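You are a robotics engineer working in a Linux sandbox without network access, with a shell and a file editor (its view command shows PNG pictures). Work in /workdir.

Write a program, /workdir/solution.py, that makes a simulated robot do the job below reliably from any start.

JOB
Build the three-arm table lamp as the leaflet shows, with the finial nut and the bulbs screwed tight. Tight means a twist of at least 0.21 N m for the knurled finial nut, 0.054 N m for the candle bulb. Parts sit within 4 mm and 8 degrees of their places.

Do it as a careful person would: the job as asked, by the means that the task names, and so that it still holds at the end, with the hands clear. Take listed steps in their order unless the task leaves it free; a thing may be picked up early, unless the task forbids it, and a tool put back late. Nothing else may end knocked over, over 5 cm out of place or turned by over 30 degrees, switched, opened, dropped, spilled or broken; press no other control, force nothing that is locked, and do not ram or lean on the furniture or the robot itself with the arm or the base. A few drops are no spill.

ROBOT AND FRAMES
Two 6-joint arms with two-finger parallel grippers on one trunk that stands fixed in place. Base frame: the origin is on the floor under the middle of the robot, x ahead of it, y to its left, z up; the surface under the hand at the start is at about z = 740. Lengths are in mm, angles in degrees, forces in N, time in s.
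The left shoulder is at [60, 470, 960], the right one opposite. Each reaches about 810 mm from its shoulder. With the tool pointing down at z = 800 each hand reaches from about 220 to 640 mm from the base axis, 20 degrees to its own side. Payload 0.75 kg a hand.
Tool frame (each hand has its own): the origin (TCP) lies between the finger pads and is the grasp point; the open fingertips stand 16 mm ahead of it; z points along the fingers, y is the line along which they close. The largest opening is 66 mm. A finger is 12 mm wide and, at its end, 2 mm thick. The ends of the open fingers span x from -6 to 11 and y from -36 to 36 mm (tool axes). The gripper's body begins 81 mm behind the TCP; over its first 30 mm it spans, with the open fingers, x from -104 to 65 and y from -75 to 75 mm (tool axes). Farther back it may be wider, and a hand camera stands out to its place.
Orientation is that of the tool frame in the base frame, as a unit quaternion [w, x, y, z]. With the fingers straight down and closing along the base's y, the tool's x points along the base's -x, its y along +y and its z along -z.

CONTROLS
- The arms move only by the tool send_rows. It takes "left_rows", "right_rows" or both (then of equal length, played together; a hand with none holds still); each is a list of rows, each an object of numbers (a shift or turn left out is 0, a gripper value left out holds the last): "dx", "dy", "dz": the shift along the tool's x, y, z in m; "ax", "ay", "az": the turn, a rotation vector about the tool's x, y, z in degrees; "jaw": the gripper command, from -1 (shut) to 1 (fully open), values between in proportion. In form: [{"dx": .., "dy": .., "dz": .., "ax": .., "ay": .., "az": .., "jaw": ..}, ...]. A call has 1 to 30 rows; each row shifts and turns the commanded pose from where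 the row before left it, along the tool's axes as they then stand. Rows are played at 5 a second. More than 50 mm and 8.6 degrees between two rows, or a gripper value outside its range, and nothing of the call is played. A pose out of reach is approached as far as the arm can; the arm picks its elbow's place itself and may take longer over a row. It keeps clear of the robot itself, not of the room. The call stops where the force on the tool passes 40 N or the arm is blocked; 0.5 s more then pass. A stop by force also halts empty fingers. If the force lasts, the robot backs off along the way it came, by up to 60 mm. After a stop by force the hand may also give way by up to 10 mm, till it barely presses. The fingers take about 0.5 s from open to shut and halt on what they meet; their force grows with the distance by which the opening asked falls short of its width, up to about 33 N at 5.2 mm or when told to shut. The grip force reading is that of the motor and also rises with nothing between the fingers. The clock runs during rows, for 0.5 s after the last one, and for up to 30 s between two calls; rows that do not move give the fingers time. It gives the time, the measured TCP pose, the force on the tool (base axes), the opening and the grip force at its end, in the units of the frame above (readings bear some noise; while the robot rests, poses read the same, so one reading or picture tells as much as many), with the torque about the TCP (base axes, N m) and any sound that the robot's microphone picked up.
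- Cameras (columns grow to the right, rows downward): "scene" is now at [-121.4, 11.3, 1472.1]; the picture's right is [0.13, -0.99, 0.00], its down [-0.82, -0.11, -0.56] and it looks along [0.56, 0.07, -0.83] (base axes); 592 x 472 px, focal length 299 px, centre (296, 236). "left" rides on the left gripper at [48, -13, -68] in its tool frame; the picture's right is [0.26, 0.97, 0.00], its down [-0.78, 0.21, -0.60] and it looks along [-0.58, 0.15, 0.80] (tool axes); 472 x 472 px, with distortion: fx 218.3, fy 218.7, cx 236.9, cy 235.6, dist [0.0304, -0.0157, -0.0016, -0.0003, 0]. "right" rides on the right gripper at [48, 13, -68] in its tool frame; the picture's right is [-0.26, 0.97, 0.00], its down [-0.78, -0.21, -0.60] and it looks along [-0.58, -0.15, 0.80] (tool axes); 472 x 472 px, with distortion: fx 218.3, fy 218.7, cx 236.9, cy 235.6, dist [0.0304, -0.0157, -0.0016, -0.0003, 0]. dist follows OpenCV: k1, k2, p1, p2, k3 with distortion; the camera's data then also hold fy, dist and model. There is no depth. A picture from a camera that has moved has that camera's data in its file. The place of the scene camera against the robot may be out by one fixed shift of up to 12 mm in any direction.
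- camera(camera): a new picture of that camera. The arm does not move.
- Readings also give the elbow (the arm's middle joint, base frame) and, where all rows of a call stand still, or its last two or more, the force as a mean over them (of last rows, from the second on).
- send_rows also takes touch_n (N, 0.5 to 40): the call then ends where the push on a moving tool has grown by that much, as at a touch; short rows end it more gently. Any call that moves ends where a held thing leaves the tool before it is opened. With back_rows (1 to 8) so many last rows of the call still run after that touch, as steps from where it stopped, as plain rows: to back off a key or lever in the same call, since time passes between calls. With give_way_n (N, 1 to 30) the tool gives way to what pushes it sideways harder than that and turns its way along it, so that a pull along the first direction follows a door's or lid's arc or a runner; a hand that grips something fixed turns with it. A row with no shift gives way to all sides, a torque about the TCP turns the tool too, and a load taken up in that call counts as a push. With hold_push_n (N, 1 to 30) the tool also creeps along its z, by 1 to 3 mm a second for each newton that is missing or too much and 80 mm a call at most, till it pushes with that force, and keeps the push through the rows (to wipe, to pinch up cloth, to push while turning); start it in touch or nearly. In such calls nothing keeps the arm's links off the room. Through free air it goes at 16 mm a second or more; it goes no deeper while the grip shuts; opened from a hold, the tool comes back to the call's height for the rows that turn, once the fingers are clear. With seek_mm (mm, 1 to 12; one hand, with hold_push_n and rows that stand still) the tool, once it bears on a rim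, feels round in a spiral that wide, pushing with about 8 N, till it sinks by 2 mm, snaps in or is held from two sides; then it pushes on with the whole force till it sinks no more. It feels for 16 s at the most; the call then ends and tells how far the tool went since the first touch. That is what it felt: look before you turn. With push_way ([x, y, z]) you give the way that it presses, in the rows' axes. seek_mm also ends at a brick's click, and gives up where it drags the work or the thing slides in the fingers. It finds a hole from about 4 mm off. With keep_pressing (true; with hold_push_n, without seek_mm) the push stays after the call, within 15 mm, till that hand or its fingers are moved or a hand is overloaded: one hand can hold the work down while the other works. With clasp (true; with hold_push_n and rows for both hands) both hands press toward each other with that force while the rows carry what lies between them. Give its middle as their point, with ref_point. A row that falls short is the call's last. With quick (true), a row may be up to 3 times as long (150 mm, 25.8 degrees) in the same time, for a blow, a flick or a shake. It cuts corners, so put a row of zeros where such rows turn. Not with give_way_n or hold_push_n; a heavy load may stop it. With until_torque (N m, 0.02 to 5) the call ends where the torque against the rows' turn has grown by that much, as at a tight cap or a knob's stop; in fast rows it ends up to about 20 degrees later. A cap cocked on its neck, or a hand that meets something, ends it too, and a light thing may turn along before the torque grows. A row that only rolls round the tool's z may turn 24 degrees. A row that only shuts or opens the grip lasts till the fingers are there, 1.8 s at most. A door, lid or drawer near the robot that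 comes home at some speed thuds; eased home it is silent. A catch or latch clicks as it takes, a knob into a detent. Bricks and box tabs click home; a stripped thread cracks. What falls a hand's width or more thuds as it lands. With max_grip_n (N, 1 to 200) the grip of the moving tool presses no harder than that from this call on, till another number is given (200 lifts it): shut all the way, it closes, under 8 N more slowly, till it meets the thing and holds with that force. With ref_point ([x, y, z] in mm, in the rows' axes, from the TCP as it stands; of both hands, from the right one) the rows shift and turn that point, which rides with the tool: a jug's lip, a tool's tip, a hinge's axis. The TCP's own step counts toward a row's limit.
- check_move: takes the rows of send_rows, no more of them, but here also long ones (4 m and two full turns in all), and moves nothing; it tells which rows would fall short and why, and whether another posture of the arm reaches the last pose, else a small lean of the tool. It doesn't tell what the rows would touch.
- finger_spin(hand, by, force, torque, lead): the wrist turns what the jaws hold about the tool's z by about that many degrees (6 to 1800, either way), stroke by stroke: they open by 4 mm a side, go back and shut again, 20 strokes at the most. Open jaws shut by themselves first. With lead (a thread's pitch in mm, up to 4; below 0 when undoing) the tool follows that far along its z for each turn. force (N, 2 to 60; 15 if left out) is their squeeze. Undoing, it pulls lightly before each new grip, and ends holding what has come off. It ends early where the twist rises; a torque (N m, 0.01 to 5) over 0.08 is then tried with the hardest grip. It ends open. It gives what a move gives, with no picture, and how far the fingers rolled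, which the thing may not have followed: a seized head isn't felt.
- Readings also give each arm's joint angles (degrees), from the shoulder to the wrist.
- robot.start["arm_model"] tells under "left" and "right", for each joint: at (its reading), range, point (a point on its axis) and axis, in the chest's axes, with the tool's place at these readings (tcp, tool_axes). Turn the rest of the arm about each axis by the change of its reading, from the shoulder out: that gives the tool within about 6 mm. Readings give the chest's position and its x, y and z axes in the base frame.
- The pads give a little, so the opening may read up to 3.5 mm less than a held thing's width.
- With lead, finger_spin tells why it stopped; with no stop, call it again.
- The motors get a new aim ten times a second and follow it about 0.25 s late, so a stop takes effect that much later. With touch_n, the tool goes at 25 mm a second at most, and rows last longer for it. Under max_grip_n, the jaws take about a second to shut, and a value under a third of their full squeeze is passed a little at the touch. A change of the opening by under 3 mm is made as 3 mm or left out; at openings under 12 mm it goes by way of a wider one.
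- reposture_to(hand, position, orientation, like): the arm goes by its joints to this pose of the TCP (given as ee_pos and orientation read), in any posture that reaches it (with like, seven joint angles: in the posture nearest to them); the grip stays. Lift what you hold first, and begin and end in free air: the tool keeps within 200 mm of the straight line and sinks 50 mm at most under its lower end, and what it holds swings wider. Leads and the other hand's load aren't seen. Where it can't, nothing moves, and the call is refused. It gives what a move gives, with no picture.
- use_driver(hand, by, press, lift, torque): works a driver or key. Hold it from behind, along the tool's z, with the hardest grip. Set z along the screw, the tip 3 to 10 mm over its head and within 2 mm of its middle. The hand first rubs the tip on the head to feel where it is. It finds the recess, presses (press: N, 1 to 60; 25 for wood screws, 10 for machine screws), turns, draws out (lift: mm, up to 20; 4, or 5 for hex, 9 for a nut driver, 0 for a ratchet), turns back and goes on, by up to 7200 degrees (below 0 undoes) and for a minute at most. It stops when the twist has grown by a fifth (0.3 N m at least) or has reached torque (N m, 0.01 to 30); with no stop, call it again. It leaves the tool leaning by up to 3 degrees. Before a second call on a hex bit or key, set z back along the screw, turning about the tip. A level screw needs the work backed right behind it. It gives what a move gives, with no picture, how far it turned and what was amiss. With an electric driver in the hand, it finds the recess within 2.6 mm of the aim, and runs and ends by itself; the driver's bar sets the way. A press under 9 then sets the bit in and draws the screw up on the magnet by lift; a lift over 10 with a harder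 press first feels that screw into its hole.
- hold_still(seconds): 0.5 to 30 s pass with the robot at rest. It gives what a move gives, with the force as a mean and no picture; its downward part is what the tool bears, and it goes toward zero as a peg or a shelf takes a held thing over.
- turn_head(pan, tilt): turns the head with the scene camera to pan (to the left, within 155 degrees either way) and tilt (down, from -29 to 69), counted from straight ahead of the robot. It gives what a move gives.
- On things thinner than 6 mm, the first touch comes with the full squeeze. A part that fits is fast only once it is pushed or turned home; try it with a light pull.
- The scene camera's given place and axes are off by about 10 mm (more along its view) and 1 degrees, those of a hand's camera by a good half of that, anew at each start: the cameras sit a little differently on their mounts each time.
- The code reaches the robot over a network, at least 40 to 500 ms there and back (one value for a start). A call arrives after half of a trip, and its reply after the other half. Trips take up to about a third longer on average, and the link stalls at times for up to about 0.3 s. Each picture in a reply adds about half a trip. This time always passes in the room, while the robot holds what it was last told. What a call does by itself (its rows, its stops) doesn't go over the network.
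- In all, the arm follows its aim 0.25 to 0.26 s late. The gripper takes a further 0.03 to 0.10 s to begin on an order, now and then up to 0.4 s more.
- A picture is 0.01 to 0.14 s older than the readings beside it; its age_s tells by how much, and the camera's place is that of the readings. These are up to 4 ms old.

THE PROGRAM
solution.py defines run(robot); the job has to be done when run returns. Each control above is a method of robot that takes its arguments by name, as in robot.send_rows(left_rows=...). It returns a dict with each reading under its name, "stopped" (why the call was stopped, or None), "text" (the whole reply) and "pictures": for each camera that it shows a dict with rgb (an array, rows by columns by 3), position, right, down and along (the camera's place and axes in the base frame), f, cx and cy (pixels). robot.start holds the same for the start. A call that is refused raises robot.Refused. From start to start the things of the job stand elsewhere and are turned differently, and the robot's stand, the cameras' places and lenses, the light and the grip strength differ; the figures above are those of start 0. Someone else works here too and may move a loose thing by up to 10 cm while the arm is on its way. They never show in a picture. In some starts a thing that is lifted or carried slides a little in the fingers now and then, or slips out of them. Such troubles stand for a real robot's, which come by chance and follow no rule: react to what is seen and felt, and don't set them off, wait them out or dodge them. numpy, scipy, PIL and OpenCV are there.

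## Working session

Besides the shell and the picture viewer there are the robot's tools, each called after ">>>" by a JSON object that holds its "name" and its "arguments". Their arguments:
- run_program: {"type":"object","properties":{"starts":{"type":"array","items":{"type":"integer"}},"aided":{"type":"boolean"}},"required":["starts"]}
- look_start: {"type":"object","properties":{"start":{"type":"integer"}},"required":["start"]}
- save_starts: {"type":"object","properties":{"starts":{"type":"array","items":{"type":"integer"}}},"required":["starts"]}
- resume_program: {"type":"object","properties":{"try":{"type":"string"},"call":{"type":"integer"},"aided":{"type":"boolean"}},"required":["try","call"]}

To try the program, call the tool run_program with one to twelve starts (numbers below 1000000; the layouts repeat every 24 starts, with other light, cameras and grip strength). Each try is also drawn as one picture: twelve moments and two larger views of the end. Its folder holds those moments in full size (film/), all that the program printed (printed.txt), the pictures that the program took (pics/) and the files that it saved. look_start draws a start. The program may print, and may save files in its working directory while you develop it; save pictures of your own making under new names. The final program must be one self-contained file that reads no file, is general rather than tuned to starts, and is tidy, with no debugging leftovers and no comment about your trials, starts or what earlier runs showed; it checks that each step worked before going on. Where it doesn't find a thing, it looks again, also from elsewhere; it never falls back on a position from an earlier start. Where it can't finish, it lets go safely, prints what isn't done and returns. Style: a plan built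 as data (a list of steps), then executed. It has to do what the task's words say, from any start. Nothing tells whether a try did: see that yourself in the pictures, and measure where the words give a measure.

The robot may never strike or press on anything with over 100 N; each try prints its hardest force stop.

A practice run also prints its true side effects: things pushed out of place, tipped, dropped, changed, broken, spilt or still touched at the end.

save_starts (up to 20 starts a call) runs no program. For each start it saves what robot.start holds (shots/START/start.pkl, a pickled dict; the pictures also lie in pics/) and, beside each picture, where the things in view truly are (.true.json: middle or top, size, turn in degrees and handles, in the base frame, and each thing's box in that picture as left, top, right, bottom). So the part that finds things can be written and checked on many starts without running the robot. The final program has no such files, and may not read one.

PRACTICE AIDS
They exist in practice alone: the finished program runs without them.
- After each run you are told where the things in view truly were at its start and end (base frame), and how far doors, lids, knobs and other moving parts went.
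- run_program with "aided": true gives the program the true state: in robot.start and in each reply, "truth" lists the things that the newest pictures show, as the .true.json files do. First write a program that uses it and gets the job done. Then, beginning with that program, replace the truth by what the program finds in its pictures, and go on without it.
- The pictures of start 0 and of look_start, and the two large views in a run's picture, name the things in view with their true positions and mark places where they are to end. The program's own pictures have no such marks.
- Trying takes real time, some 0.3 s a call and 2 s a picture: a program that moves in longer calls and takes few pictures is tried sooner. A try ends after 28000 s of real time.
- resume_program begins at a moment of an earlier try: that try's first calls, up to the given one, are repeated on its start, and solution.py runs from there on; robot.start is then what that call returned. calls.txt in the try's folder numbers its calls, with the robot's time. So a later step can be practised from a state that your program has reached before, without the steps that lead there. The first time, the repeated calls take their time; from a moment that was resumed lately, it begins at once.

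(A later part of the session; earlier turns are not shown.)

```bash
cd /workdir/dev; wc -l src/*; cat src/70_job*
```

```text
    22 src/00_head.py
    67 src/10_geometry.py
    85 src/20_arm.py
   277 src/25_shapes.py
    87 src/30_view.py
   119 src/35_calibrate.py
   163 src/40_fit.py
   153 src/42_find.py
   150 src/45_room.py
   151 src/50_hand.py
   168 src/55_grasp.py
   299 src/60_planner.py
   585 src/70_job.py
  2326 total


# ------------------------------------------------------------------ handling the parts

# Joint angles, the same for either arm: well above the table, and from which the cameras see all of it.
PARKED = np.array([0.0, -22.0, 108.0, 0.0, 94.0, 0.0])
SURVEY = np.array([[17, -5, 119, -35, 51, -132], [25, 27, 69, -32, 95, -71], [36, 8, 98, -29, 85, -69],
                   [16, 43, 36, 23, 114, -50], [-25, -4, 111, 37, 85, -4], [30, 22, 70, 18, 82, -7],
                   [59, -10, 112, -20, 86, 7], [44, 13, 84, -8, 74, 25], [26, 32, 65, 37, 98, 27],
                   [22, 21, 88, 61, 50, 77], [24, 39, 51, 41, 87, 99], [34, 10, 96, 33, 48, 138]], float)
NEARBY = leaps_along((X, (-9, 0, 9)), (Y, (-9, 0, 9)))
SLIDES = leaps_along((X, (-5, 0, 5)), (Z, (-5, 0, 5)), (4, (-14, 0, 14)))
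SLIPS = np.vstack([leaps_along((X, range(-16, 17, 8)), (Z, range(-8, 25, 8)), (4, range(-28, 29, 14))),
                   leaps_along((3, (-7, 0, 7)), (5, (-7, 0, 7)))])
ASKEW = leaps_along((3, (-9, 0, 9)), (4, (-9, 0, 9)))
SEEN, WELL_SEEN = 0.2, 0.36     # shares of a part's lines that must show
PECKS, PECK_STEP = 18, 2.8


def pinch(part):
    """The frame in the tool at which the fingers grip a part."""
    return shift(FINGERTIP - UP * grip_on(part).depth)


def visible(part):
    """Which of the six ways to move show in a picture; a ball's tilt doesn't."""
    return np.array([1, 1, 1] + [part.kind != "bead"] * 3)


def holds_badly(hand):
    """Whether the part in a hand has slid to the fingers' edge, or can't be made out between them."""
    return hand.load is not None and (hand.puzzled or hand.opening < grip_on(hand.load).width - 5)


class Hunch:
    """The odds of a seat being so far from where it was seen.  A camera judges least well along its line of sight."""

    def __init__(self, line_of_sight, play):
        self.play, self.places, along = play, grid_over((-6, -6), (6.1, 6.1), 0.25), unit(line_of_sight * [1, 1, 0])
        self.odds = (5 + (self.places @ along / 1.5) ** 2 + (self.places @ np.cross(UP, along) / 0.9) ** 2) ** -3.5

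    def likeliest(self):
        return self.places.reshape(-1, 3)[ndimage.gaussian_filter(self.odds, 2.7 * self.play).argmax()]

    def rule_out(self, place):
        self.odds *= 1 - 0.9 * ramp(length(self.places - place), self.play + 0.4, self.play - 0.4)


class Worker:
    """Finds, takes and puts down parts, and checks each of these by sight and feel."""

    def __init__(self, robot):
        self.hands = [Hand(robot, side) for side in ("left", "right")]
        self.room = self.planner = self.foot = None
        self.attempt = None     # the tool pose at which a hand last set out to take or leave something

    # Getting about.

    def swing(self, hand, joints, opening=None):
        obstacles, load = self.room.obstacles([hand.load]), hand.load and hand.load.seat_skin
        hand.swing(plan_route(hand.arm, hand.joints, joints, lambda way: obstacles.gap(hand.arm, way, hand.opening, load)),
                   opening)

    def park(self, hand):
        if effort(hand.joints, PARKED) > 40:
            self.swing(hand, PARKED)

    def travel(self, hand, joints, opening=None):
        """Takes a hand to a posture, with the other one out of its way."""
        if np.isnan(joints).any():
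            raise Trouble(f"the {hand.side} hand can't reach there")
        self.park(self.hands[hand is self.hands[0]])
        self.swing(hand, joints, opening)

    def back_out(self, hand, speed=0.4):
        way_out, hand.way_out = hand.way_out, None
        if way_out is not None:
            hand.glide(way_out, speed)

    # Looking.

    def look_from(self, hand, postures):
        views = []
        for joints in postures:
            try:
                self.travel(hand, joints, None if hand.load else FULL_OPENING)
            except Trouble:
                continue
            views.append(hand.look())
        return views

    def search(self, part):
        """Looks for a part that isn't seen where it should be: first near there, then all over the table."""
        near, find = np.array([*part.middle[:2], MAT_TOP]), self.find_lamp if part is self.foot else self.find_part
        hand = min(self.hands, key=lambda hand: length(near - hand.arm.shoulder) + 400 * bool(hand.load))
        views = self.look_from(hand, self.planner.outlooks(hand, near, 5, 290 if part is self.foot else 190))
        if not find(part, Volume(views, self.room.mat, near - 150, near + 150), WELL_SEEN):
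            views += [view for hand in self.hands for view in self.look_from(hand, SURVEY)]
            if not find(part, Volume(views, self.room.mat, *WORK_SPACE), SEEN + 0.05):
                raise Trouble(f"the {part.kind} isn't to be found")
        part.lost = False

    def find_part(self, part, volume, enough):
        for found in volume.find([part.kind], self.room.besides([part]), self.room.fixed, [RESTS]):
            if found.support > enough + 0.04 * (part.kind != "arm"):
                part.seat, part.host, part.fallen = found.seat, None, found.fallen
                return True
        return part.host is not None and self.find_on_seat(part, nearest_views(volume.views, part.middle, 4), enough - 0.05)

    def find_on_seat(self, part, views, enough):
        """Whether a part shows at its seat.  A shade may stand askew on the rim of its pan, and then counts as loose."""
        turning, may_lean = 2 * (part.kind in ("hub", "arm")), part.kind == "shade"
        found = best_fit([part], views, part.pose, [1.5, 1.5, 2, 2, 2, turning], self.room.besides([part]), ASKEW,
                         may_lean * WELL_SEEN)
        if found.support > enough and may_lean and length(found.step[3:5]) > 6.5:
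            part.put(found.motion @ part.pose, None)
        elif found.support > enough:
            part.move(turned_about(part.pose[:3, 3], found.step[5]))
        return found.support > enough

    def find_lamp(self, foot, volume, enough):
        """Tries the lamp, turned every way, where it stood and wherever the colours suit its foot."""
        lamp, axes, fits = self.room.family(foot), shift(foot.pose[:3, 3]), []
        turns = range(-60, 60, 10) if self.planner.mounted("hub") else [0]
        for guess in [foot] + [guesses[0] for guesses in volume.guesses("foot", 0, True)][:3]:
            leaps = [np.r_[(guess.pose - axes)[:2, 3], 0, 0, 0, turn] for turn in turns]
            views = nearest_views(volume.views, guess.middle, 4)[::-1]
            tried = [fit(lamp, views[-1:], axes, [5, 5, 1, 0, 0, 4], (), (9, 4, 2), leap) for leap in leaps]
            leap = max(tried, key=lambda found: found.support).step
            fits.append(fit(lamp, views, axes, [3, 3, 1, 0, 0, 2], self.room.besides(lamp), leap=leap))
        best = max(fits, key=lambda found: found.support)
        found = best.support > (SEEN + 0.05 if length(best.step[:3]) < 10 else enough)
        if found:
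            foot.move(best.motion)
        return found

    def locate(self, part, views):
        """Measures a part that lies on the table.  Drops the earlier pictures if it has moved since."""
        afloat, standing = self.room.mat.afloat(part), abs(part.pose[Z, Z]) > 0.995
        if abs(afloat) < 2.5:
            part.move(shift(0, 0, -afloat))
        tilt, turn = (0.3, 3 * (part.kind in ("hub", "arm"))) if standing else (4, 5)
        spread = [3, 3, 0.8 if abs(afloat) < 2.5 else 3, tilt, tilt, turn]
        found = best_fit([part], views, shift(part.middle), spread, self.room.besides([part]), NEARBY, WELL_SEEN)
        if len(views) > 1 and found.latest < 0.5 * found.support:
            del views[:-1]
            return self.locate(part, views)
        if found.support < SEEN:
            part.lost = True
            raise Trouble(f"the {part.kind} isn't where it was")
        part.move(found.motion)

    def locate_lamp(self, views, point, host=None, turns=()):
        """Measures the lamp, most exactly at this point, and then the host's play on it."""
        self.foot.move(shift(0, 0, MAT_TOP - self.foot.pose[Z, 3]))
        lamp, axes = self.room.family(self.foot), shift(point)
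        turning = 1.5 if any(part.kind == "hub" for part in lamp) else 0
        leaps = [to_step(inverse(axes) @ turned_about(self.foot.middle, turn) @ axes) for turn in turns]
        found = best_fit(lamp, views, axes, [2, 2, 1, 0.3, 0.3, turning], self.room.besides(lamp),
                         [*leaps, *NEARBY], WELL_SEEN + 0.05 if leaps else SEEN + 0.05)
        if found.lines < 60 and found.support < 0.5:
            return
        if min(found.support, found.latest + 0.05) < SEEN:
            self.foot.lost = True
            raise Trouble("the lamp isn't where it was")
        self.foot.move(axes @ from_step(found.step * [1, 1, 1, 0, 0, 1]) @ inverse(axes))
        if host not in (None, self.foot):
            family = self.room.family(host)
            spread, reach = ([0.4, 0.4, 0.4, 0.8, 0.8, 2], 3) if host.kind == "hub" else ([1.5, 1.5, 0.8, 0, 0.4, 1.5], 5)
            pose = fit(family, views, host.pose, spread, self.room.besides(family), (reach, 3, 1.5, 1.2)).motion @ host.pose
            self.foot.move(shift((pose - host.pose)[:3, 3]))
            host.put(pose, host.host)

    def note_load(self, hand, view, spread):
        """Measures how the held part sits in the fingers, and notes how it looks there."""
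        part, others = hand.load, self.room.besides([hand.load])
        axes, shows = hand.pose @ pinch(part), visible(part)
        found = fit([part], [view], axes, shows * spread, others, (5, 2.5, 1.2))
        if found.support < SEEN + 0.1 and found.lines > 50:
            far = best_fit([part], [view], axes, shows * [2.5, 0.7, 2.5, 3, 5, 3], others, np.unique(shows * SLIPS, axis=0), 1)
            found = far if far.support > found.support + 0.15 else found
        part.move(found.motion)
        hand.tracing = Tracing(part, view, others)
        hand.puzzled = found.support < SEEN - 0.07 and found.lines > 50 and part.kind != "arm"

    def examine(self, hand):
        """Looks whether the held part has slid in the fingers, and how far.  Returns the picture."""
        part, view = hand.load, hand.look()
        if hand.opening < grip_on(part).width * 0.6:
            raise Trouble(f"the {part.kind} has left the fingers")
        axes, others, unmoved = hand.pose @ pinch(part), self.room.besides([part]), hand.tracing.kept(view)
        if unmoved < 0.7:
            spread, leaps = visible(part) * [2.5, 0.5, 2.5, 1, 5, 1], visible(part) * SLIDES
            found = best_fit([hand.tracing], [view], axes, spread, others, leaps, 0.6 * hand.tracing.support)
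            if found.support / hand.tracing.support < 0.4 > unmoved:
                found = best_fit([part], [view], axes, spread, others, leaps, 1)
            elif found.support / hand.tracing.support < unmoved + 0.1:
                return view
            part.move(found.motion)
            self.note_load(hand, view, 0.25 * np.abs(found.step))
        return view

    # Taking and putting down.

    def close_on(self, part, transfer):
        """Comes up to a part, measuring it on the way, and grips it."""
        hand, grip, views = transfer.hand, grip_on(part), []
        self.attempt = part.pose @ transfer.grasp
        self.travel(hand, hand.arm.joints_for(backed(self.attempt, 65)), transfer.openings[0])
        hand.way_out = hand.pose
        for distance in (30, 10, 0):
            views.append(hand.look())
            if part in self.room.family(self.foot):
                self.locate_lamp(views[-2:], carried(part.pose, UP * grip.height), part)
            else:
                self.locate(part, views)
            hand.glide(backed(part.pose @ transfer.grasp, distance), free=distance > 0)
        hand.shut(grip.force)
        if not -5 < hand.opening - grip.width < 3.5:
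            hand.open(transfer.openings[0])
            part.lost = part.host is None
            raise Trouble(f"the fingers didn't close on the {part.kind}")

    def take(self, part, transfer):
        hand, lift = transfer.hand, self.planner.lift(part)
        self.close_on(part, transfer)
        miss = to_step(inverse(hand.pose @ pinch(part)) @ part.pose @ transfer.grasp @ pinch(part))
        centred = from_step(miss * [1, 0, 1, 0, 1, 0])      # the fingers have pushed it to their middle
        part.seat, part.host = pinch(part) @ centred @ inverse(transfer.grasp @ pinch(part)), hand
        hand.load, hand.way_out = part, raised(hand.pose, lift)
        self.note_load(hand, hand.look(), [0.7, 0.4, 0.7, 0.7, 1.5, 0.7])
        self.back_out(hand, 0.15)
        self.examine(hand)

    def let_go(self, hand, opening):
        hand.glide(hand.pose, free=False)
        hand.open(opening)
        hand.load, hand.goal, hand.way_out = None, None, backed(hand.pose, 50)
        self.back_out(hand)

    def set_down(self, hand, goal, opening):
        """Puts the held part on the mat."""
        part = hand.load
        self.travel(hand, hand.arm.joints_for(goal.tool(part, 32)))
        self.examine(hand)
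        hand.way_out = hand.pose
        hand.glide(goal.tool(part, 10))
        hand.glide(goal.tool(part, -3), 0.12, free=False)
        self.examine(hand)
        if goal.offset(part)[Z] > (25 if hand.puzzled else 4.5):
            raise Trouble(f"the {part.kind} doesn't come down to the mat")
        part.put(shift(goal.offset(part) * [1, 1, 0]) @ goal.pose, None)
        self.let_go(hand, opening)
        self.locate(part, [hand.look()])

    def put_on(self, hand, goal, opening):
        """Lowers the held part onto its seat on the lamp, feeling for it round where it is seen."""
        part, views, hand.goal = hand.load, [], goal

        def measure():
            views.append(self.examine(hand))
            if holds_badly(hand):
                raise Trouble(f"the {part.kind} sits badly in the fingers")
            self.locate_lamp(views[:1] + views[1:][-1:], carried(goal.pose, UP * goal.entry), goal.host)

        self.travel(hand, hand.arm.joints_for(self.planner.viewpoint(hand, goal, goal.tool(part, goal.entry + 32))))
        measure()
        hand.glide(goal.tool(part, goal.entry + 28))
        hunch = Hunch(part.middle - hand.camera[:3, 3], goal.play)
        for count in range(PECKS):
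            hand.way_out, aim = goal.tool(part, goal.entry + 24), hunch.likeliest()
            for above in (13, 5):
                hand.glide(goal.tool(part, goal.entry + above, aim))
                if count % 3 == 0:
                    measure()
            entered = self.peck(hand, goal, aim)
            landing = goal.offset(part) * [1, 1, 0]
            slack = goal.slack + min(count, 3)      # the more often it stops short, the likelier the seat is misjudged
< truncated 29 characters >ead(hand, goal) if goal.turn else entered and self.push_home(hand, goal, landing, slack):
                break
            hunch.rule_out(landing)
        else:
            raise Trouble(f"the {part.kind} won't go on")
        part.put(goal.pose, goal.host)
        part.fallen = False
        self.let_go(hand, opening)
        self.confirm(part, hand.look())

    def peck(self, hand, goal, aim):
        """Lowers the held part by small steps till it is held up.  Returns whether it has gone past the entry."""
        part, lags = hand.load, []
        for target in np.arange(goal.offset(part)[Z] - PECK_STEP, goal.entry - 20, -PECK_STEP):
            hand.glide(goal.tool(part, target, aim), 0.12, free=False)
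            height = goal.offset(part)[Z]
            lags.append(height - target)
            if height < goal.entry - 4.5 or lags[-1] - min(lags) > grip_on(part).give + 3 * (height > goal.entry + 2.5):
                break
        return height < max(goal.entry - 4.5, goal.entry / 2 + 0.5)

    def push_home(self, hand, goal, landing, slack):
        """Slides a part that has entered down to its seat, or else off again.  Returns whether it is home."""
        part = hand.load
        for target in [*np.arange(goal.entry - 22, 8, -45), -3.5]:
            hand.glide(goal.tool(part, target, landing), 0.15, free=False)
            self.examine(hand)
            if goal.offset(part)[Z] > (target + 8 if target > 0 else slack):
                hand.glide(goal.tool(part, goal.entry + 13, landing), 0.2, free=False)
                return False
        return True

    def catch_thread(self, hand, goal):
        """Turns the held part on, and tries it with a light pull.  Turns it back if it has come along."""
        centre = hand.load.pose[:3, 3]
        hand.twirl(centre, goal.turn, -2.5, 0.4)
        rest = hand.pose
        hand.glide(raised(rest, 7.5), 0.12, free=False)
        if (hand.pose - rest)[Z, 3] < 3.2 or hand.force[Z] < -10:
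            hand.glide(rest, 0.12, free=False)
            return True
        hand.glide(raised(rest, 14), 0.2, free=False)
        hand.twirl(centre, -goal.turn)
        return False

    def confirm(self, part, view):
        """Checks that a part which has been let go sits on its seat."""
        self.locate_lamp([view], part.middle, part.host)
        part.lost = not self.find_on_seat(part, [view], SEEN)
        if part.lost or part.host is None:
            raise Trouble(f"the {part.kind} isn't on its seat")

    def bring(self, part, goal):
        """Takes a part to its goal, by way of the mat if no one grasp serves at both ends."""
        for _ in range(4):
            if part.host not in self.hands:
                self.take(part, self.planner.next_leg(part, goal)[0])
            anew = goal.host and holds_badly(part.host)
            transfer, leg = self.planner.next_leg(part, self.planner.nearest_place(part) if anew else goal)
            turned = replace(leg, seat=leg.seat @ spin(Z, transfer.spin))
            self.attempt = turned.pose @ transfer.grasp
            (self.put_on if leg.host else self.set_down)(transfer.hand, turned, transfer.openings[1])
            if leg is goal:
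                return
        raise Trouble(f"the {part.kind} doesn't get to its place")

    def shove(self, handles, moved, motions, speed):
        """Grips the lamp by one of the handles, and takes a part of it through a row of motions."""
        handle, transfer = self.planner.handle(handles, moved, motions)
        hand = transfer.hand
        self.close_on(handle, transfer)
        poses = motions @ hand.pose
        try:
            hand.trace(poses[1:], speed, free=False)
            lag = (poses[-1] - hand.pose)[:3, 3] * [1, 1, 0]
            if 5 < length(lag) < 35:
                hand.glide(shift(lag) @ poses[-1], speed, free=False)
        finally:
            moved.move(motions[length((poses - hand.pose)[:, :3, 3]).argmin()])
            self.let_go(hand, transfer.openings[1])
        self.locate_lamp([hand.look()], handle.middle, moved)

    def unload(self, for_good=False):
        """Puts down what the hands hold, to be taken anew.  An upright arm is better kept, as it would topple."""
        for part in [hand.load for hand in self.hands if hand.load]:
            if for_good or part.kind != "arm" or part.fallen:
                self.bring(part, self.planner.nearest_place(part))

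    def shun_attempt(self):
        if self.attempt is not None:
            self.planner.shunned.append(self.attempt)
        self.attempt = None

    def back_off(self):
        """After trouble: notes what has left the fingers and whether the lamp may have moved, and leaves tight places."""
        for hand in self.hands:
            part, goal, hand.goal = hand.load, hand.goal, None
            if part and hand.opening < grip_on(part).width * 0.6:
                over_seat = goal and length(goal.offset(part)[:2]) < 25
                part.put(*((goal.pose, goal.host) if over_seat else (part.pose, None)))
                part.lost, hand.load = True, None
            if hand.way_out is not None:
                self.foot.lost |= length((hand.pose - self.foot.pose)[:2, 3]) < LAMP_RADIUS + 30
                self.back_out(hand, 0.25)

    def regroup(self):
        """Finds what isn't where it was, the lamp first."""
        self.back_off()
        for part in [self.foot, *self.room.parts]:
            if part.lost:
                self.search(part)


# ------------------------------------------------------------------ the job

@dataclass
class Thread:
    pitch: float
    home: float             # the part's height on its host when it is tight
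    force: float
    twist: float            # what it is tightened to, in N m, unless the fingers slip before that
    least: float            # what the job asks for


THREADS = dict(nut=Thread(1.25, 150, 200, 0.285, 0.21), bulb=Thread(2.8, 30.6, 13, 0.12, 0.054))
WRIST_FRICTION, FIRM = 0.035, 0.085     # in N m; a part that takes a firm twist has come down on its seat
SHORT_STROKE, HARD_STROKES = [9] * 5, 7


class Job(Worker):
    """The steps of the plan.  Each can be begun anew after trouble, and does only what is left of it."""

    site = None

    def survey(self):
        """Looks all over the table with both hands, calibrates the arms from these pictures and finds the parts."""
        views = []
        for joints, hand in itertools.product(SURVEY, self.hands):
            hand.swing([joints], FULL_OPENING)
            views.append(hand.look())
        arms = [hand.arm for hand in self.hands]
        spots = calibrate(arms, views)
        for arm in arms:
            balance_colours(arm, views)
        mat, leaflet = Mat(views), leaflet_points(views, spots)
        volume = Volume(views, mat, *WORK_SPACE)
        parts = volume.find(list(Counter(COUNTS).elements()), [], leaflet, FINDING)
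        standing = [part for part in parts if part.kind not in ("arm", "shade") and part.pose[Z, Z] > 0.99]
        bottoms = np.array([part.pose[:3, 3] for part in standing])
        level = levelling(bottoms, mat.floor(bottoms), (4, 2, 1))
        for arm in arms:
            arm.level = level @ arm.level
        for part in parts:
            part.move(level)
        missing = Counter(COUNTS) - Counter(part.kind for part in parts)
        if missing["foot"]:
            raise Trouble("the foot isn't to be found")
        racks = [carried(shift(*part.pose[:2, 3], MAT_TOP) @ spin(Z, bearing(part.pose[:3, X])), SHAPES["rack"].skin)
                 for part in parts if part.kind == "arm"]
        fixed = np.vstack([leaflet, volume.cloths(parts), *racks])
        parts += [Part(kind, shift(bottoms.mean(0)), lost=True) for kind in missing.elements()]
        self.room = Room(mat, parts, fixed)
        self.planner = Planner(self.room, self.hands)
        self.foot = self.planner.foot

    def mount(self, kind, count=1):
        """Sees to it that so many parts of this kind sit on the lamp."""
        if len(self.planner.mounted(kind)) < count:
            if kind == "arm" and count > 1 and not any(hand.load for hand in self.hands):
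                self.turn_hub(self.planner.turn_for_arm())
            self.bring(*self.planner.choose(kind)[1:])

    def set_aside(self, needs_moving):
        for part in [hand.load for hand in self.hands if hand.load] + self.planner.loose():
            if part.host or needs_moving(part):
                self.bring(part, self.planner.place_aside(part, self.site))

    def draw_foot(self):
        """Clears a lane, and slides the foot by its stem to where the hands reach over the whole lamp."""
        if self.site is None:
            self.site = self.planner.site()
        self.set_aside(lambda part: part.kind != "arm" and self.planner.blocks(part, self.site, FOOT_RADIUS + 25))
        for _ in range(3):
            way = (self.site - self.foot.pose[:3, 3]) * [1, 1, 0]
            if length(way) > 7:
                self.shove(self.planner.mounted("stem"), self.foot, shift(np.linspace(0, way, 29)), 0.2)
        self.site = self.foot.pose[:3, 3]

    def make_room(self):
        """Sets aside what would be hard to take once the lamp has its arms."""
        self.set_aside(lambda part: self.planner.in_the_way(part, self.site))

    def turn_hub(self, turn):
        if abs(turn) > 5:
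            motions = turned_about(self.foot.pose[:3, 3], np.linspace(0, turn, 29))
            self.shove(self.planner.mounted("arm"), self.planner.mounted("hub")[0], motions, 0.4)

    def face_arms(self):
        self.turn_hub(self.planner.turn_to_face(self.planner.mounted("hub")[0]))

    def tighten(self, kind):
        """Screws home the part of this kind that was put on last, stroke by stroke."""
        for part in self.room.family(self.foot):
            if part.kind == kind and not part.tight:
                self.screw(part, THREADS[kind])

    def screw(self, part, thread):
        """Runs a part down in long strokes, and goes on in short ones once it resists, so that slipping fingers stay on."""
        hand, grasp, arc = self.planner.stroke(part)
        long_stroke, twists = np.diff(np.linspace(0, arc, int(arc / 50) + 2)), [part.twist]
        self.travel(hand, hand.arm.joints_for(withdrawn(shift(part.pose[:3, 3]) @ grasp, hand)), FULL_OPENING)
        hand.way_out = hand.pose
        self.follow_thread(part, thread, hand.look())
        hand.glide(shift(part.pose[:3, 3] + 4 * UP) @ grasp)
        for _ in range(int((part.seat[Z, 3] - thread.home) / thread.pitch * 360 / arc) + 5 + HARD_STROKES):
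            self.follow_thread(part, thread, hand.look())
            hand.settle(shift(part.pose[:3, 3]) @ grasp)
            hand.shut(thread.force)
            try:
                steps = SHORT_STROKE[:arc // 9] if twists[-1] > FIRM else long_stroke
                turned, twist = self.stroke(hand, part, thread, steps, thread.twist if twists[-1] > FIRM else FIRM)
            finally:
                hand.open(grip_on(part).width + 14)
                hand.way_out = withdrawn(hand.pose, hand)
            twists.append(twist)
            done = twist > thread.twist or np.sum(np.array(twists) > FIRM) > HARD_STROKES
            if done:
                break
            hand.twirl(part.pose[:3, 3], turned, free=True)
            hand.way_out = withdrawn(hand.pose, hand)
        hand.open(FULL_OPENING)
        self.back_out(hand)
        self.follow_thread(part, thread, hand.look())
        part.tight = done and part.seat[Z, 3] < thread.home + 2
        if not part.tight:
            raise Trouble(f"the {part.kind} doesn't get tight")
        if part.twist < thread.least:
            print(f"The {part.kind} isn't quite tight: the fingers slip on it at {part.twist:.2f} N m.")

    def follow_thread(self, part, thread, view):
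        """Measures how far down its thread the part has come."""
        self.locate_lamp([view], part.middle, part.host, turns=(-20, -10))
        found = fit([part], [view], part.pose, [0.3, 0.3, 0.7, 0, 0, 0], self.room.besides([part]), (4, 2, 1.2))
        part.seat = raised(part.seat, max(found.step[Z], thread.home - part.seat[Z, 3]))

    def stroke(self, hand, part, thread, steps, enough):
        """Turns the gripped part clockwise by steps.  Returns how far, and the greatest twist it took near its home."""
        grip, start, turned, sunk, most = grip_on(part), hand.pose, 0.0, 0.0, 0.0
        if abs(hand.opening - grip.width) > 5:
            raise Trouble(f"the fingers didn't close on the {part.kind}")
        centre = carried(start, carried(inverse(start) @ part.pose, UP * grip.height) * [1, 0, 1])
        for step in steps:
            sinking, shares = min(thread.pitch * step / 360, part.seat[Z, 3] - thread.home), np.linspace(0, 1, 12)[1:]
            hand.trace(shift(0, 0, -sunk - sinking * shares) @ turned_about(centre, -turned - step * shares) @ start, 0.8, False)
            part.seat, turned, sunk = raised(part.seat, -sinking), turned + step, sunk + sinking
            if part.seat[Z, 3] < thread.home + 2:
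                most = max(most, -hand.twist - WRIST_FRICTION)
                part.twist = max(part.twist, most)
            if most > enough:
                break
        return turned, most

    def finish(self):
        for hand in self.hands:
            self.park(hand)

    def give_up(self):
        """Puts down what the hands hold, and takes them clear."""
        for action in (self.back_off, lambda: self.unload(for_good=True), self.finish):
            with suppress(Trouble):
                action()


PLAN = [("survey",), ("mount", "stem"), ("mount", "bead"), ("draw_foot",), ("make_room",), ("mount", "hub"),
        *[("mount", "arm", count) for count in (1, 2, 3)], ("face_arms",), ("mount", "cover"), ("mount", "nut"), ("tighten", "nut"),
        *[("mount", kind, count) for kind in ("pan", "sleeve") for count in (1, 2, 3)],
        *[step for count in (1, 2, 3) for step in (("mount", "bulb", count), ("tighten", "bulb"))],
        *[("mount", "shade", count) for count in (1, 2, 3)], ("finish",)]
ATTEMPTS = 8


def carry_out(job, step):
    """Tries a step till it has worked."""
    for attempt in range(ATTEMPTS):
        try:
            if job.room:
                job.regroup()
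            if attempt % 2:
                job.unload(for_good=attempt > 3)
            getattr(job, step[0])(*step[1:])
            job.attempt = None
            return True
        except Trouble as trouble:
            print("At", *step, "-", trouble)
            job.shun_attempt()
    return False


def run(robot):
    job = Job(robot)
    for number, step in enumerate(PLAN):
        if not carry_out(job, step):
            print("Not done:", "; ".join(" ".join(map(str, left)) for left in PLAN[number:]))
            if job.room:
                job.give_up()
            return
    print("The lamp is built.")
```

```bash
cd /workdir/dev; cat src/55_grasp* src/50_hand*
```

```text
# ------------------------------------------------------------------ choosing grasps

@dataclass(frozen=True)
class Grip:
    """The fingers take a part at this height on its axis, with their tips so far beyond."""
    height: float
    depth: float
    width: float
    force: float = 200.0
    give: float = 4.0       # how far the arm may press on where the part is held up, without turning it in the fingers
    base: tuple = (0, 0, 0)     # where that axis begins


GRIPS = dict(stem=Grip(18, 10, 40, give=3), bead=Grip(15, 9, 39.5, give=2.3), hub=Grip(16, 8, 54.8),
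             arm=Grip(0, 0, 11), cover=Grip(5, 3.3, 47), nut=Grip(4.9, 3.3, 28), pan=Grip(7, 3.8, 58.4),
             sleeve=Grip(20, 6, 29, 22), bulb=Grip(35, 5.5, 33.5, 16), shade=Grip(46, 8, 54.6, 22),
             socket=Grip(21, 6, 20, base=(SOCKET, 0, 10)))
FINGERTIP = np.array([3.3, 0, 16.3])
GAZE = np.array([-0.6, 0, 0.8])     # the way a hand's camera looks
SPINS = np.arange(0, 360, 10)


def grip_on(part):
    return GRIPS["socket" if part.fallen else part.kind]


@functools.cache
def grasps_with(grip):
    """The tool's poses in a part's frame: a row for each lean of the hand, a column for each turn about the part."""
    leans = np.arange(-135, 136, 7.5)
    if grip is GRIPS["arm"]:
        leans, flips = np.repeat(np.arange(-15, 41, 5), 2), np.tile([0, 180], 12)
        grasps = shift(1.5, 0, 0.3 + 0.085 * np.abs(leans)) @ spin(Y, leans) @ spin(Z, flips) @ spin(X, 180) @ shift(-FINGERTIP)
        return grasps[hand_gap(carried(inverse(grasps), SHAPES["arm"].skin), FULL_OPENING).min(1) > 3, None]
    lowest = 1.6 + grip.depth * np.cos(np.radians(leans)) + 5 * np.abs(np.sin(np.radians(leans)))
    leans, heights = leans[lowest < grip.height + 3], np.maximum(grip.height, lowest)[lowest < grip.height + 3]
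    grasps = shift(0, 0, heights) @ spin(Y, leans) @ spin(X, 180) @ shift(UP * grip.depth - FINGERTIP)
    return shift(grip.base) @ spin(Z, SPINS) @ grasps[:, None]


def grasps_of(part):
    return grasps_with(grip_on(part))


@dataclass
class Goal:
    """Where a part is to go."""
    host: Part
    seat: np.ndarray
    entry: float = 0.0      # how far above its seat it meets the host
    slack: float = 6.0      # from how far above its seat it drops home by itself
    play: float = 1.1       # how far from the middle it still goes on
    period: float = 10.0    # it may be turned about its axis by any multiple of this
    turn: float = 0.0       # how far it is screwed on before it is let go

    @property
    def pose(self):
        return self.seat if self.host is None else self.host.pose @ self.seat

    def tool(self, part, height, aim=(0, 0, 0)):
        """The tool's pose at which it holds the part so high above here."""
        return shift(aim) @ raised(self.pose, height) @ inverse(part.seat)

    def offset(self, part):
        """From here to the part."""
        return (part.pose - self.pose)[:3, 3]


def raised(T, height):
    return shift(0, 0, height) @ T


def backed(T, distance):
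    return T @ shift(0, 0, -np.asarray(distance, float))


def withdrawn(T, hand):
    """Off an upright part that a hand has gripped from above, leaning toward its shoulder to stay within reach."""
    tips, lean = carried(T, FINGERTIP), 15 * unit(np.cross(UP, hand.arm.shoulder - T[..., :3, 3]))
    return from_step(np.concatenate([tips, lean], -1)) @ shift(-tips) @ backed(T, 55)


def taking(T, lift=45):
    """The poses by which a hand takes a part at T, and how much closer than usual it may come to things in each."""
    return [(backed(T, 65), 0), (backed(T, 30), 0), (raised(T, 5), 0), (T, 5), (raised(T, lift / 2), 0), (raised(T, lift), 0)]


def giving(T, goal):
    """The same for putting it down."""
    poses = [(raised(T, height), 0) for height in (goal.entry + 32, goal.entry + 6, goal.entry / 2 + 5, 5)] + [(T, 5)]
    if goal.turn:
        turns = np.linspace(0, goal.turn, int(abs(goal.turn) / 25) + 2)[1:]
        poses += [(turned_about(goal.pose[:3, 3], turn) @ T, 5) for turn in turns]
    return poses + [(backed(poses[-1][0], distance), 0) for distance in (20, 50)]


def strain(joints):
    """How awkward postures are: a stretched elbow, a straight wrist, a joint near its end."""
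    margin = np.minimum(joints - JOINT_RANGE[0], JOINT_RANGE[1] - joints)
    cost = np.maximum(0, [16, 15, 16, 16, 16, 16] - margin) @ [0.5, 0.5, 1.2, 0.5, 1.2, 0.4]
    return np.nan_to_num(cost + 6 * np.maximum(0, [9, 6, 7, 9, 8, 10] - margin).sum(-1), nan=np.inf)


class Ways:
    """What it costs each hand to go through a row of poses, for a table of grasps."""

    def __init__(self, hands, stops, width, obstacles, lean_cost, shunned, blind_cost=0):
        poses, self.slack = np.stack([pose for pose, _ in stops], -3), np.array([slack for _, slack in stops])
        dislike = lean_cost * angle_between(poses[..., 0, :3, Z], -UP)
        dislike += blind_cost * ramp(angle_between(poses[..., 0, :3, :3] @ GAZE, -UP), 62, 92)
        for T in shunned:
            alike = (length(poses[..., :3, 3] - T[:3, 3]) < 20) & (np.sum(poses[..., :3, :3] * T[:3, :3], (-1, -2)) > 2.8)
            dislike += 12 * alike.any(-1)
        self.width, self.obstacles, self.known = width, obstacles, {}
        self.joints = {hand: hand.arm.joints_for(poses) for hand in hands}
        self.least = {}
        for hand, joints in self.joints.items():
            jumps = np.abs(np.diff(joints, axis=-2)).max((-1, -2)) > 50
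            self.least[hand] = np.where(jumps, np.inf, strain(joints).max(-1) + dislike)

    def costs(self, hand, row):
        """The cost of each grasp in a row of the table, and the opening that suits it."""
        if (hand, row) not in self.known:
            least = self.least[hand][row]
            costs, openings, gaps = np.full(len(least), np.inf), np.zeros(len(least)), np.zeros(len(least))
            for room, extra in ((8, 0), (4, 7), (2, 25)):
                opening = min(self.width + 2 * room, FULL_OPENING)
                tried = np.flatnonzero((least + extra < costs) & (gaps > -room - 4) & (openings != opening))
                if len(tried):
                    each = self.obstacles.gap(hand.arm, self.joints[hand][row, tried].reshape(-1, 6), opening, enough=10)
                    gaps[tried] = (each.reshape(len(tried), -1) + self.slack).min(1)
                    cost = least + extra + np.where(gaps > -2.5, 0.6 * np.maximum(0, 9 - gaps) ** 2, np.inf)
                    openings[cost < costs] = opening
                    costs = np.minimum(costs, cost)
            self.known[hand, row] = costs, openings
        return self.known[hand, row]


@dataclass
class Transfer:
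    """How a hand takes a part and puts it down."""
    cost: float = np.inf
    hand: Hand = None
    grasp: np.ndarray = None
    spin: float = 0.0       # the part's turn about its axis at the goal
    openings: tuple = ()


def best_transfer(grasps, take, give, period, ceiling=np.inf):
    """The cheapest grasp that serves at both ends.  Without a way to take the part, it is in the hand already."""
    spins = SPINS[:grasps.shape[1]]
    mismatch = np.where((spins - spins[:, None]) % period == 0, 0, np.inf)
    rows = [(least.min() + (take.least[hand][row].min() if take else 0), hand, row)
            for hand in give.least for row, least in enumerate(give.least[hand])]
    best = Transfer(ceiling)
    for least, hand, row in sorted(rows, key=lambda entry: entry[0]):
        if least >= best.cost:
            break
        first, first_opening = take.costs(hand, row) if take else (np.where(spins == 0, 0, np.inf), 0 * spins)
        if first.min() < best.cost:
            last, last_opening = give.costs(hand, row)
            total = first[:, None] + last + mismatch
            a, b = np.unravel_index(total.argmin(), total.shape)
            if total[a, b] < best.cost:
                best = Transfer(total[a, b], hand, grasps[row, a], spins[b] - spins[a], (first_opening[a], last_opening[b]))
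    return best if best.hand else Transfer()


# ------------------------------------------------------------------ moving a hand

FULL_OPENING = 66.0
ROW_GRAIN = np.array([0.1, 0.1, 0.1, 0.01, 0.01, 0.01])     # the robot rounds its rows
JITTER = np.diag([0.07, 0.09, 0.08, 0.1, 0.1, 0.15]) ** 2 + np.outer(*[[0, 0, 0.2, 0, -0.2, 0]] * 2)   # of a stop


class Hand:
    """Drives one arm.  Its joints sag and stick, so each is aimed a little beyond where it should go."""

    def __init__(self, robot, side):
        self.robot, self.side, self.arm = robot, side, Arm(side)
        self.read(robot.start)
        self.aim = self.motors.copy()
        self.trim = np.zeros(6)                      # from the tool's reading to the camera's, which is finer
        self.way = np.zeros(6)                       # the way each joint last went
        self.lag = np.r_[np.zeros(6), np.ones(7)]    # each joint's offset; its friction and the arm's sag over the usual
        self.doubt = np.diag([0.5] * 6 + [0.25] * 7) ** 2
        self.view = None                             # its camera's newest picture
        self.load = self.tracing = None              # the part it holds, and how the camera saw it in the fingers
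        self.puzzled = False                         # whether that picture didn't tell how the part sits
        self.goal = None                             # where it is putting that part
        self.way_out = None                          # where it can back off to from a tight place

    def read(self, reply):
        w, *vector = reply[self.side + "_orientation"]
        T = shift(reply[self.side + "_ee_pos"])
        T[:3, :3] = Rotation.from_quat([*vector, w]).as_matrix()
        self.motors = self.arm.backward(T)
        self.opening = reply[self.side + "_gripper_width"]
        self.force = np.array(reply[self.side + "_wrist_force"])
        self.twist = np.array(reply[self.side + "_torque"]) @ T[:3, Z]

    @property
    def joints(self):
        return self.motors + self.trim

    @property
    def pose(self):
        return self.arm.tool(self.joints)

    @property
    def camera(self):
        return self.arm.camera(self.joints, self.arm.errors)

    def trailing(self, joints):
        """The matrix that turns `lag` into how far the joints trail their aims.  The shoulder's grows with stretch."""
        stretch = length((self.arm.links(joints)[2][:3, 3] - self.arm.shoulder)[:2])
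        friction = self.way * [0.08, 0.0017 * stretch, 0.3, 0.1, 0.15, 0.15]
        return np.c_[np.eye(6), np.diag(friction), [0, 0.0033 * (310 - stretch), 0, 0, 0, 0]]

    def learn(self):
        """Learns from how far the joints trail at a stop in free air."""
        trailing = self.trailing(self.joints)
        gain = self.doubt @ trailing.T @ inverse(trailing @ self.doubt @ trailing.T + JITTER)
        self.lag += gain @ np.clip(self.aim - self.motors - trailing @ self.lag, -1.5, 1.5)
        self.doubt -= gain @ trailing @ self.doubt

    def unsettle(self, degrees):
        self.doubt += np.diag([degrees] * 6 + [degrees / 10] * 7) ** 2

    def look(self):
        picture = self.robot.camera(camera=self.side)["pictures"][self.side]
        camera = shift(picture["position"])
        camera[:3, :3] = Rotation.from_matrix(np.array([picture[key] for key in ("right", "down", "along")]).T).as_matrix()
        self.trim = self.arm.backward(camera @ inverse(self.arm.given_mount)) - self.motors
        self.view = View(self.arm, picture, self.joints, self.opening)
        return self.view

    def send(self, aims, opening=None, **options):
        """Plays rows that lead through a list of joint aims, and sets the fingers during the last ones."""
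        commands, rows = [self.arm.forward(self.aim)], []
        for pose in self.arm.forward(aims):
            whole = to_step(inverse(commands[-1]) @ pose)
            for left in range(int(max(length(whole[:3]) / 48, length(whole[3:]) / 8.3)) + 1, 0, -1):
                step = np.round(to_step(inverse(commands[-1]) @ pose) / left / ROW_GRAIN) * ROW_GRAIN
                commands.append(commands[-1] @ from_step(step))
                rows.append(dict(zip(("dx", "dy", "dz", "ax", "ay", "az"), map(float, [*step[:3] / 1000, *step[3:]]))))
        if opening is not None:
            rows[max(len(rows) - 4, 0)]["jaw"] = float(min(opening / FULL_OPENING * 2 - 1, 1))
        for first in range(0, len(rows), 30):
            try:
                reply = self.robot.send_rows(**{self.side + "_rows": rows[first:first + 30]}, **options)
            except self.robot.Refused as refusal:
                raise Trouble(f"a move was refused: {refusal}") from refusal
            self.read(reply)
            if reply["stopped"]:
                self.aim = self.motors.copy()
                raise Trouble(f"the {self.side} hand was stopped: {reply['stopped']}")
            if any("out of reach" in key for key in reply):
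                self.aim = self.motors + self.trailing(self.joints) @ self.lag
                raise Trouble(f"the {self.side} hand fell short")
            self.aim = self.arm.backward(commands[:first + 31][-1])

    def follow(self, path, speed=1.0, free=True, opening=None):
        """Goes along a list of joint angles, gently at both ends.  What it misses in free air, it learns from."""
        if np.isnan(path).any():
            raise Trouble(f"the {self.side} hand can't reach there")
        path = np.vstack([self.joints, path])
        poses = self.arm.forward(path)
        steps = to_step(inverse(poses[:-1]) @ poses[1:])
        cost = np.maximum(length(steps[:, :3]) / 34, length(steps[:, 3:]) / 7) / speed + 1e-6
        reach = np.r_[0, np.cumsum(cost)]
        count = int(reach[-1]) + 4
        pace = np.minimum(1, np.minimum(np.arange(1, count + 1) / 2, np.arange(count, 0, -1) ** 2 / 12))
        marks = np.cumsum(pace) / pace.sum() * reach[-1]
        rows = np.stack([np.interp(marks, reach, column) for column in path.T], 1)
        here, aims = path[0], []
        for row, ahead in zip([path[0], *rows], [rows[2], *rows[1:], rows[-1]]):
            self.way = np.where(np.abs(ahead - here) > 0.015, np.sign(ahead - here), self.way)
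            here = np.where(((row - here) * self.way > 0) | (np.abs(row - here) > 1), row, here)
            aims.append(here - self.trim + self.trailing(here) @ self.lag)
        self.unsettle(min(0.025 + 0.03 * reach[-1] * speed, 0.4))
        self.send(np.array(aims + aims[-1:]), opening)
        if free:
            self.learn()

    def trace(self, poses, speed=0.4, free=True):
        self.follow(self.arm.joints_for(poses), speed, free)

    def glide(self, T, speed=0.4, free=True):
        """Goes straight to a pose."""
        step = to_step(inverse(self.pose) @ T)
        count = int(max(length(step[:3]) / 5, length(step[3:]) / 2)) + 1
        self.trace(self.pose @ from_step(np.outer(np.arange(1, count + 1) / count, step)), speed, free)

    def settle(self, T):
        """Goes to a pose close by, and corrects what it misses."""
        for _ in range(3):
            if length((self.pose - T)[:3, 3]) > 1.2:
                self.glide(T, 0.2, free=False)

    def twirl(self, centre, degrees, rise=0.0, speed=0.8, free=False):
        """Turns about the upright line through a point, rising by so much."""
        shares = np.linspace(0, 1, int(abs(degrees) / 4) + 2)[1:]
        self.trace(shift(0, 0, rise * shares) @ turned_about(centre, degrees * shares) @ self.pose, speed, free)

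    def swing(self, corners, opening=None):
        """Goes by the joints through a list of postures."""
        legs = [np.linspace(a, b, 20)[1:] for a, b in zip([self.joints, *corners], corners)]
        self.follow(np.vstack(legs), opening=opening)

    def open(self, opening):
        self.unsettle(0.08)
        self.send(np.tile(self.aim, (3, 1)), opening)

    def shut(self, force):
        self.unsettle(0.08)
        self.send(np.tile(self.aim, (3, 1)), 0, max_grip_n=force)
```

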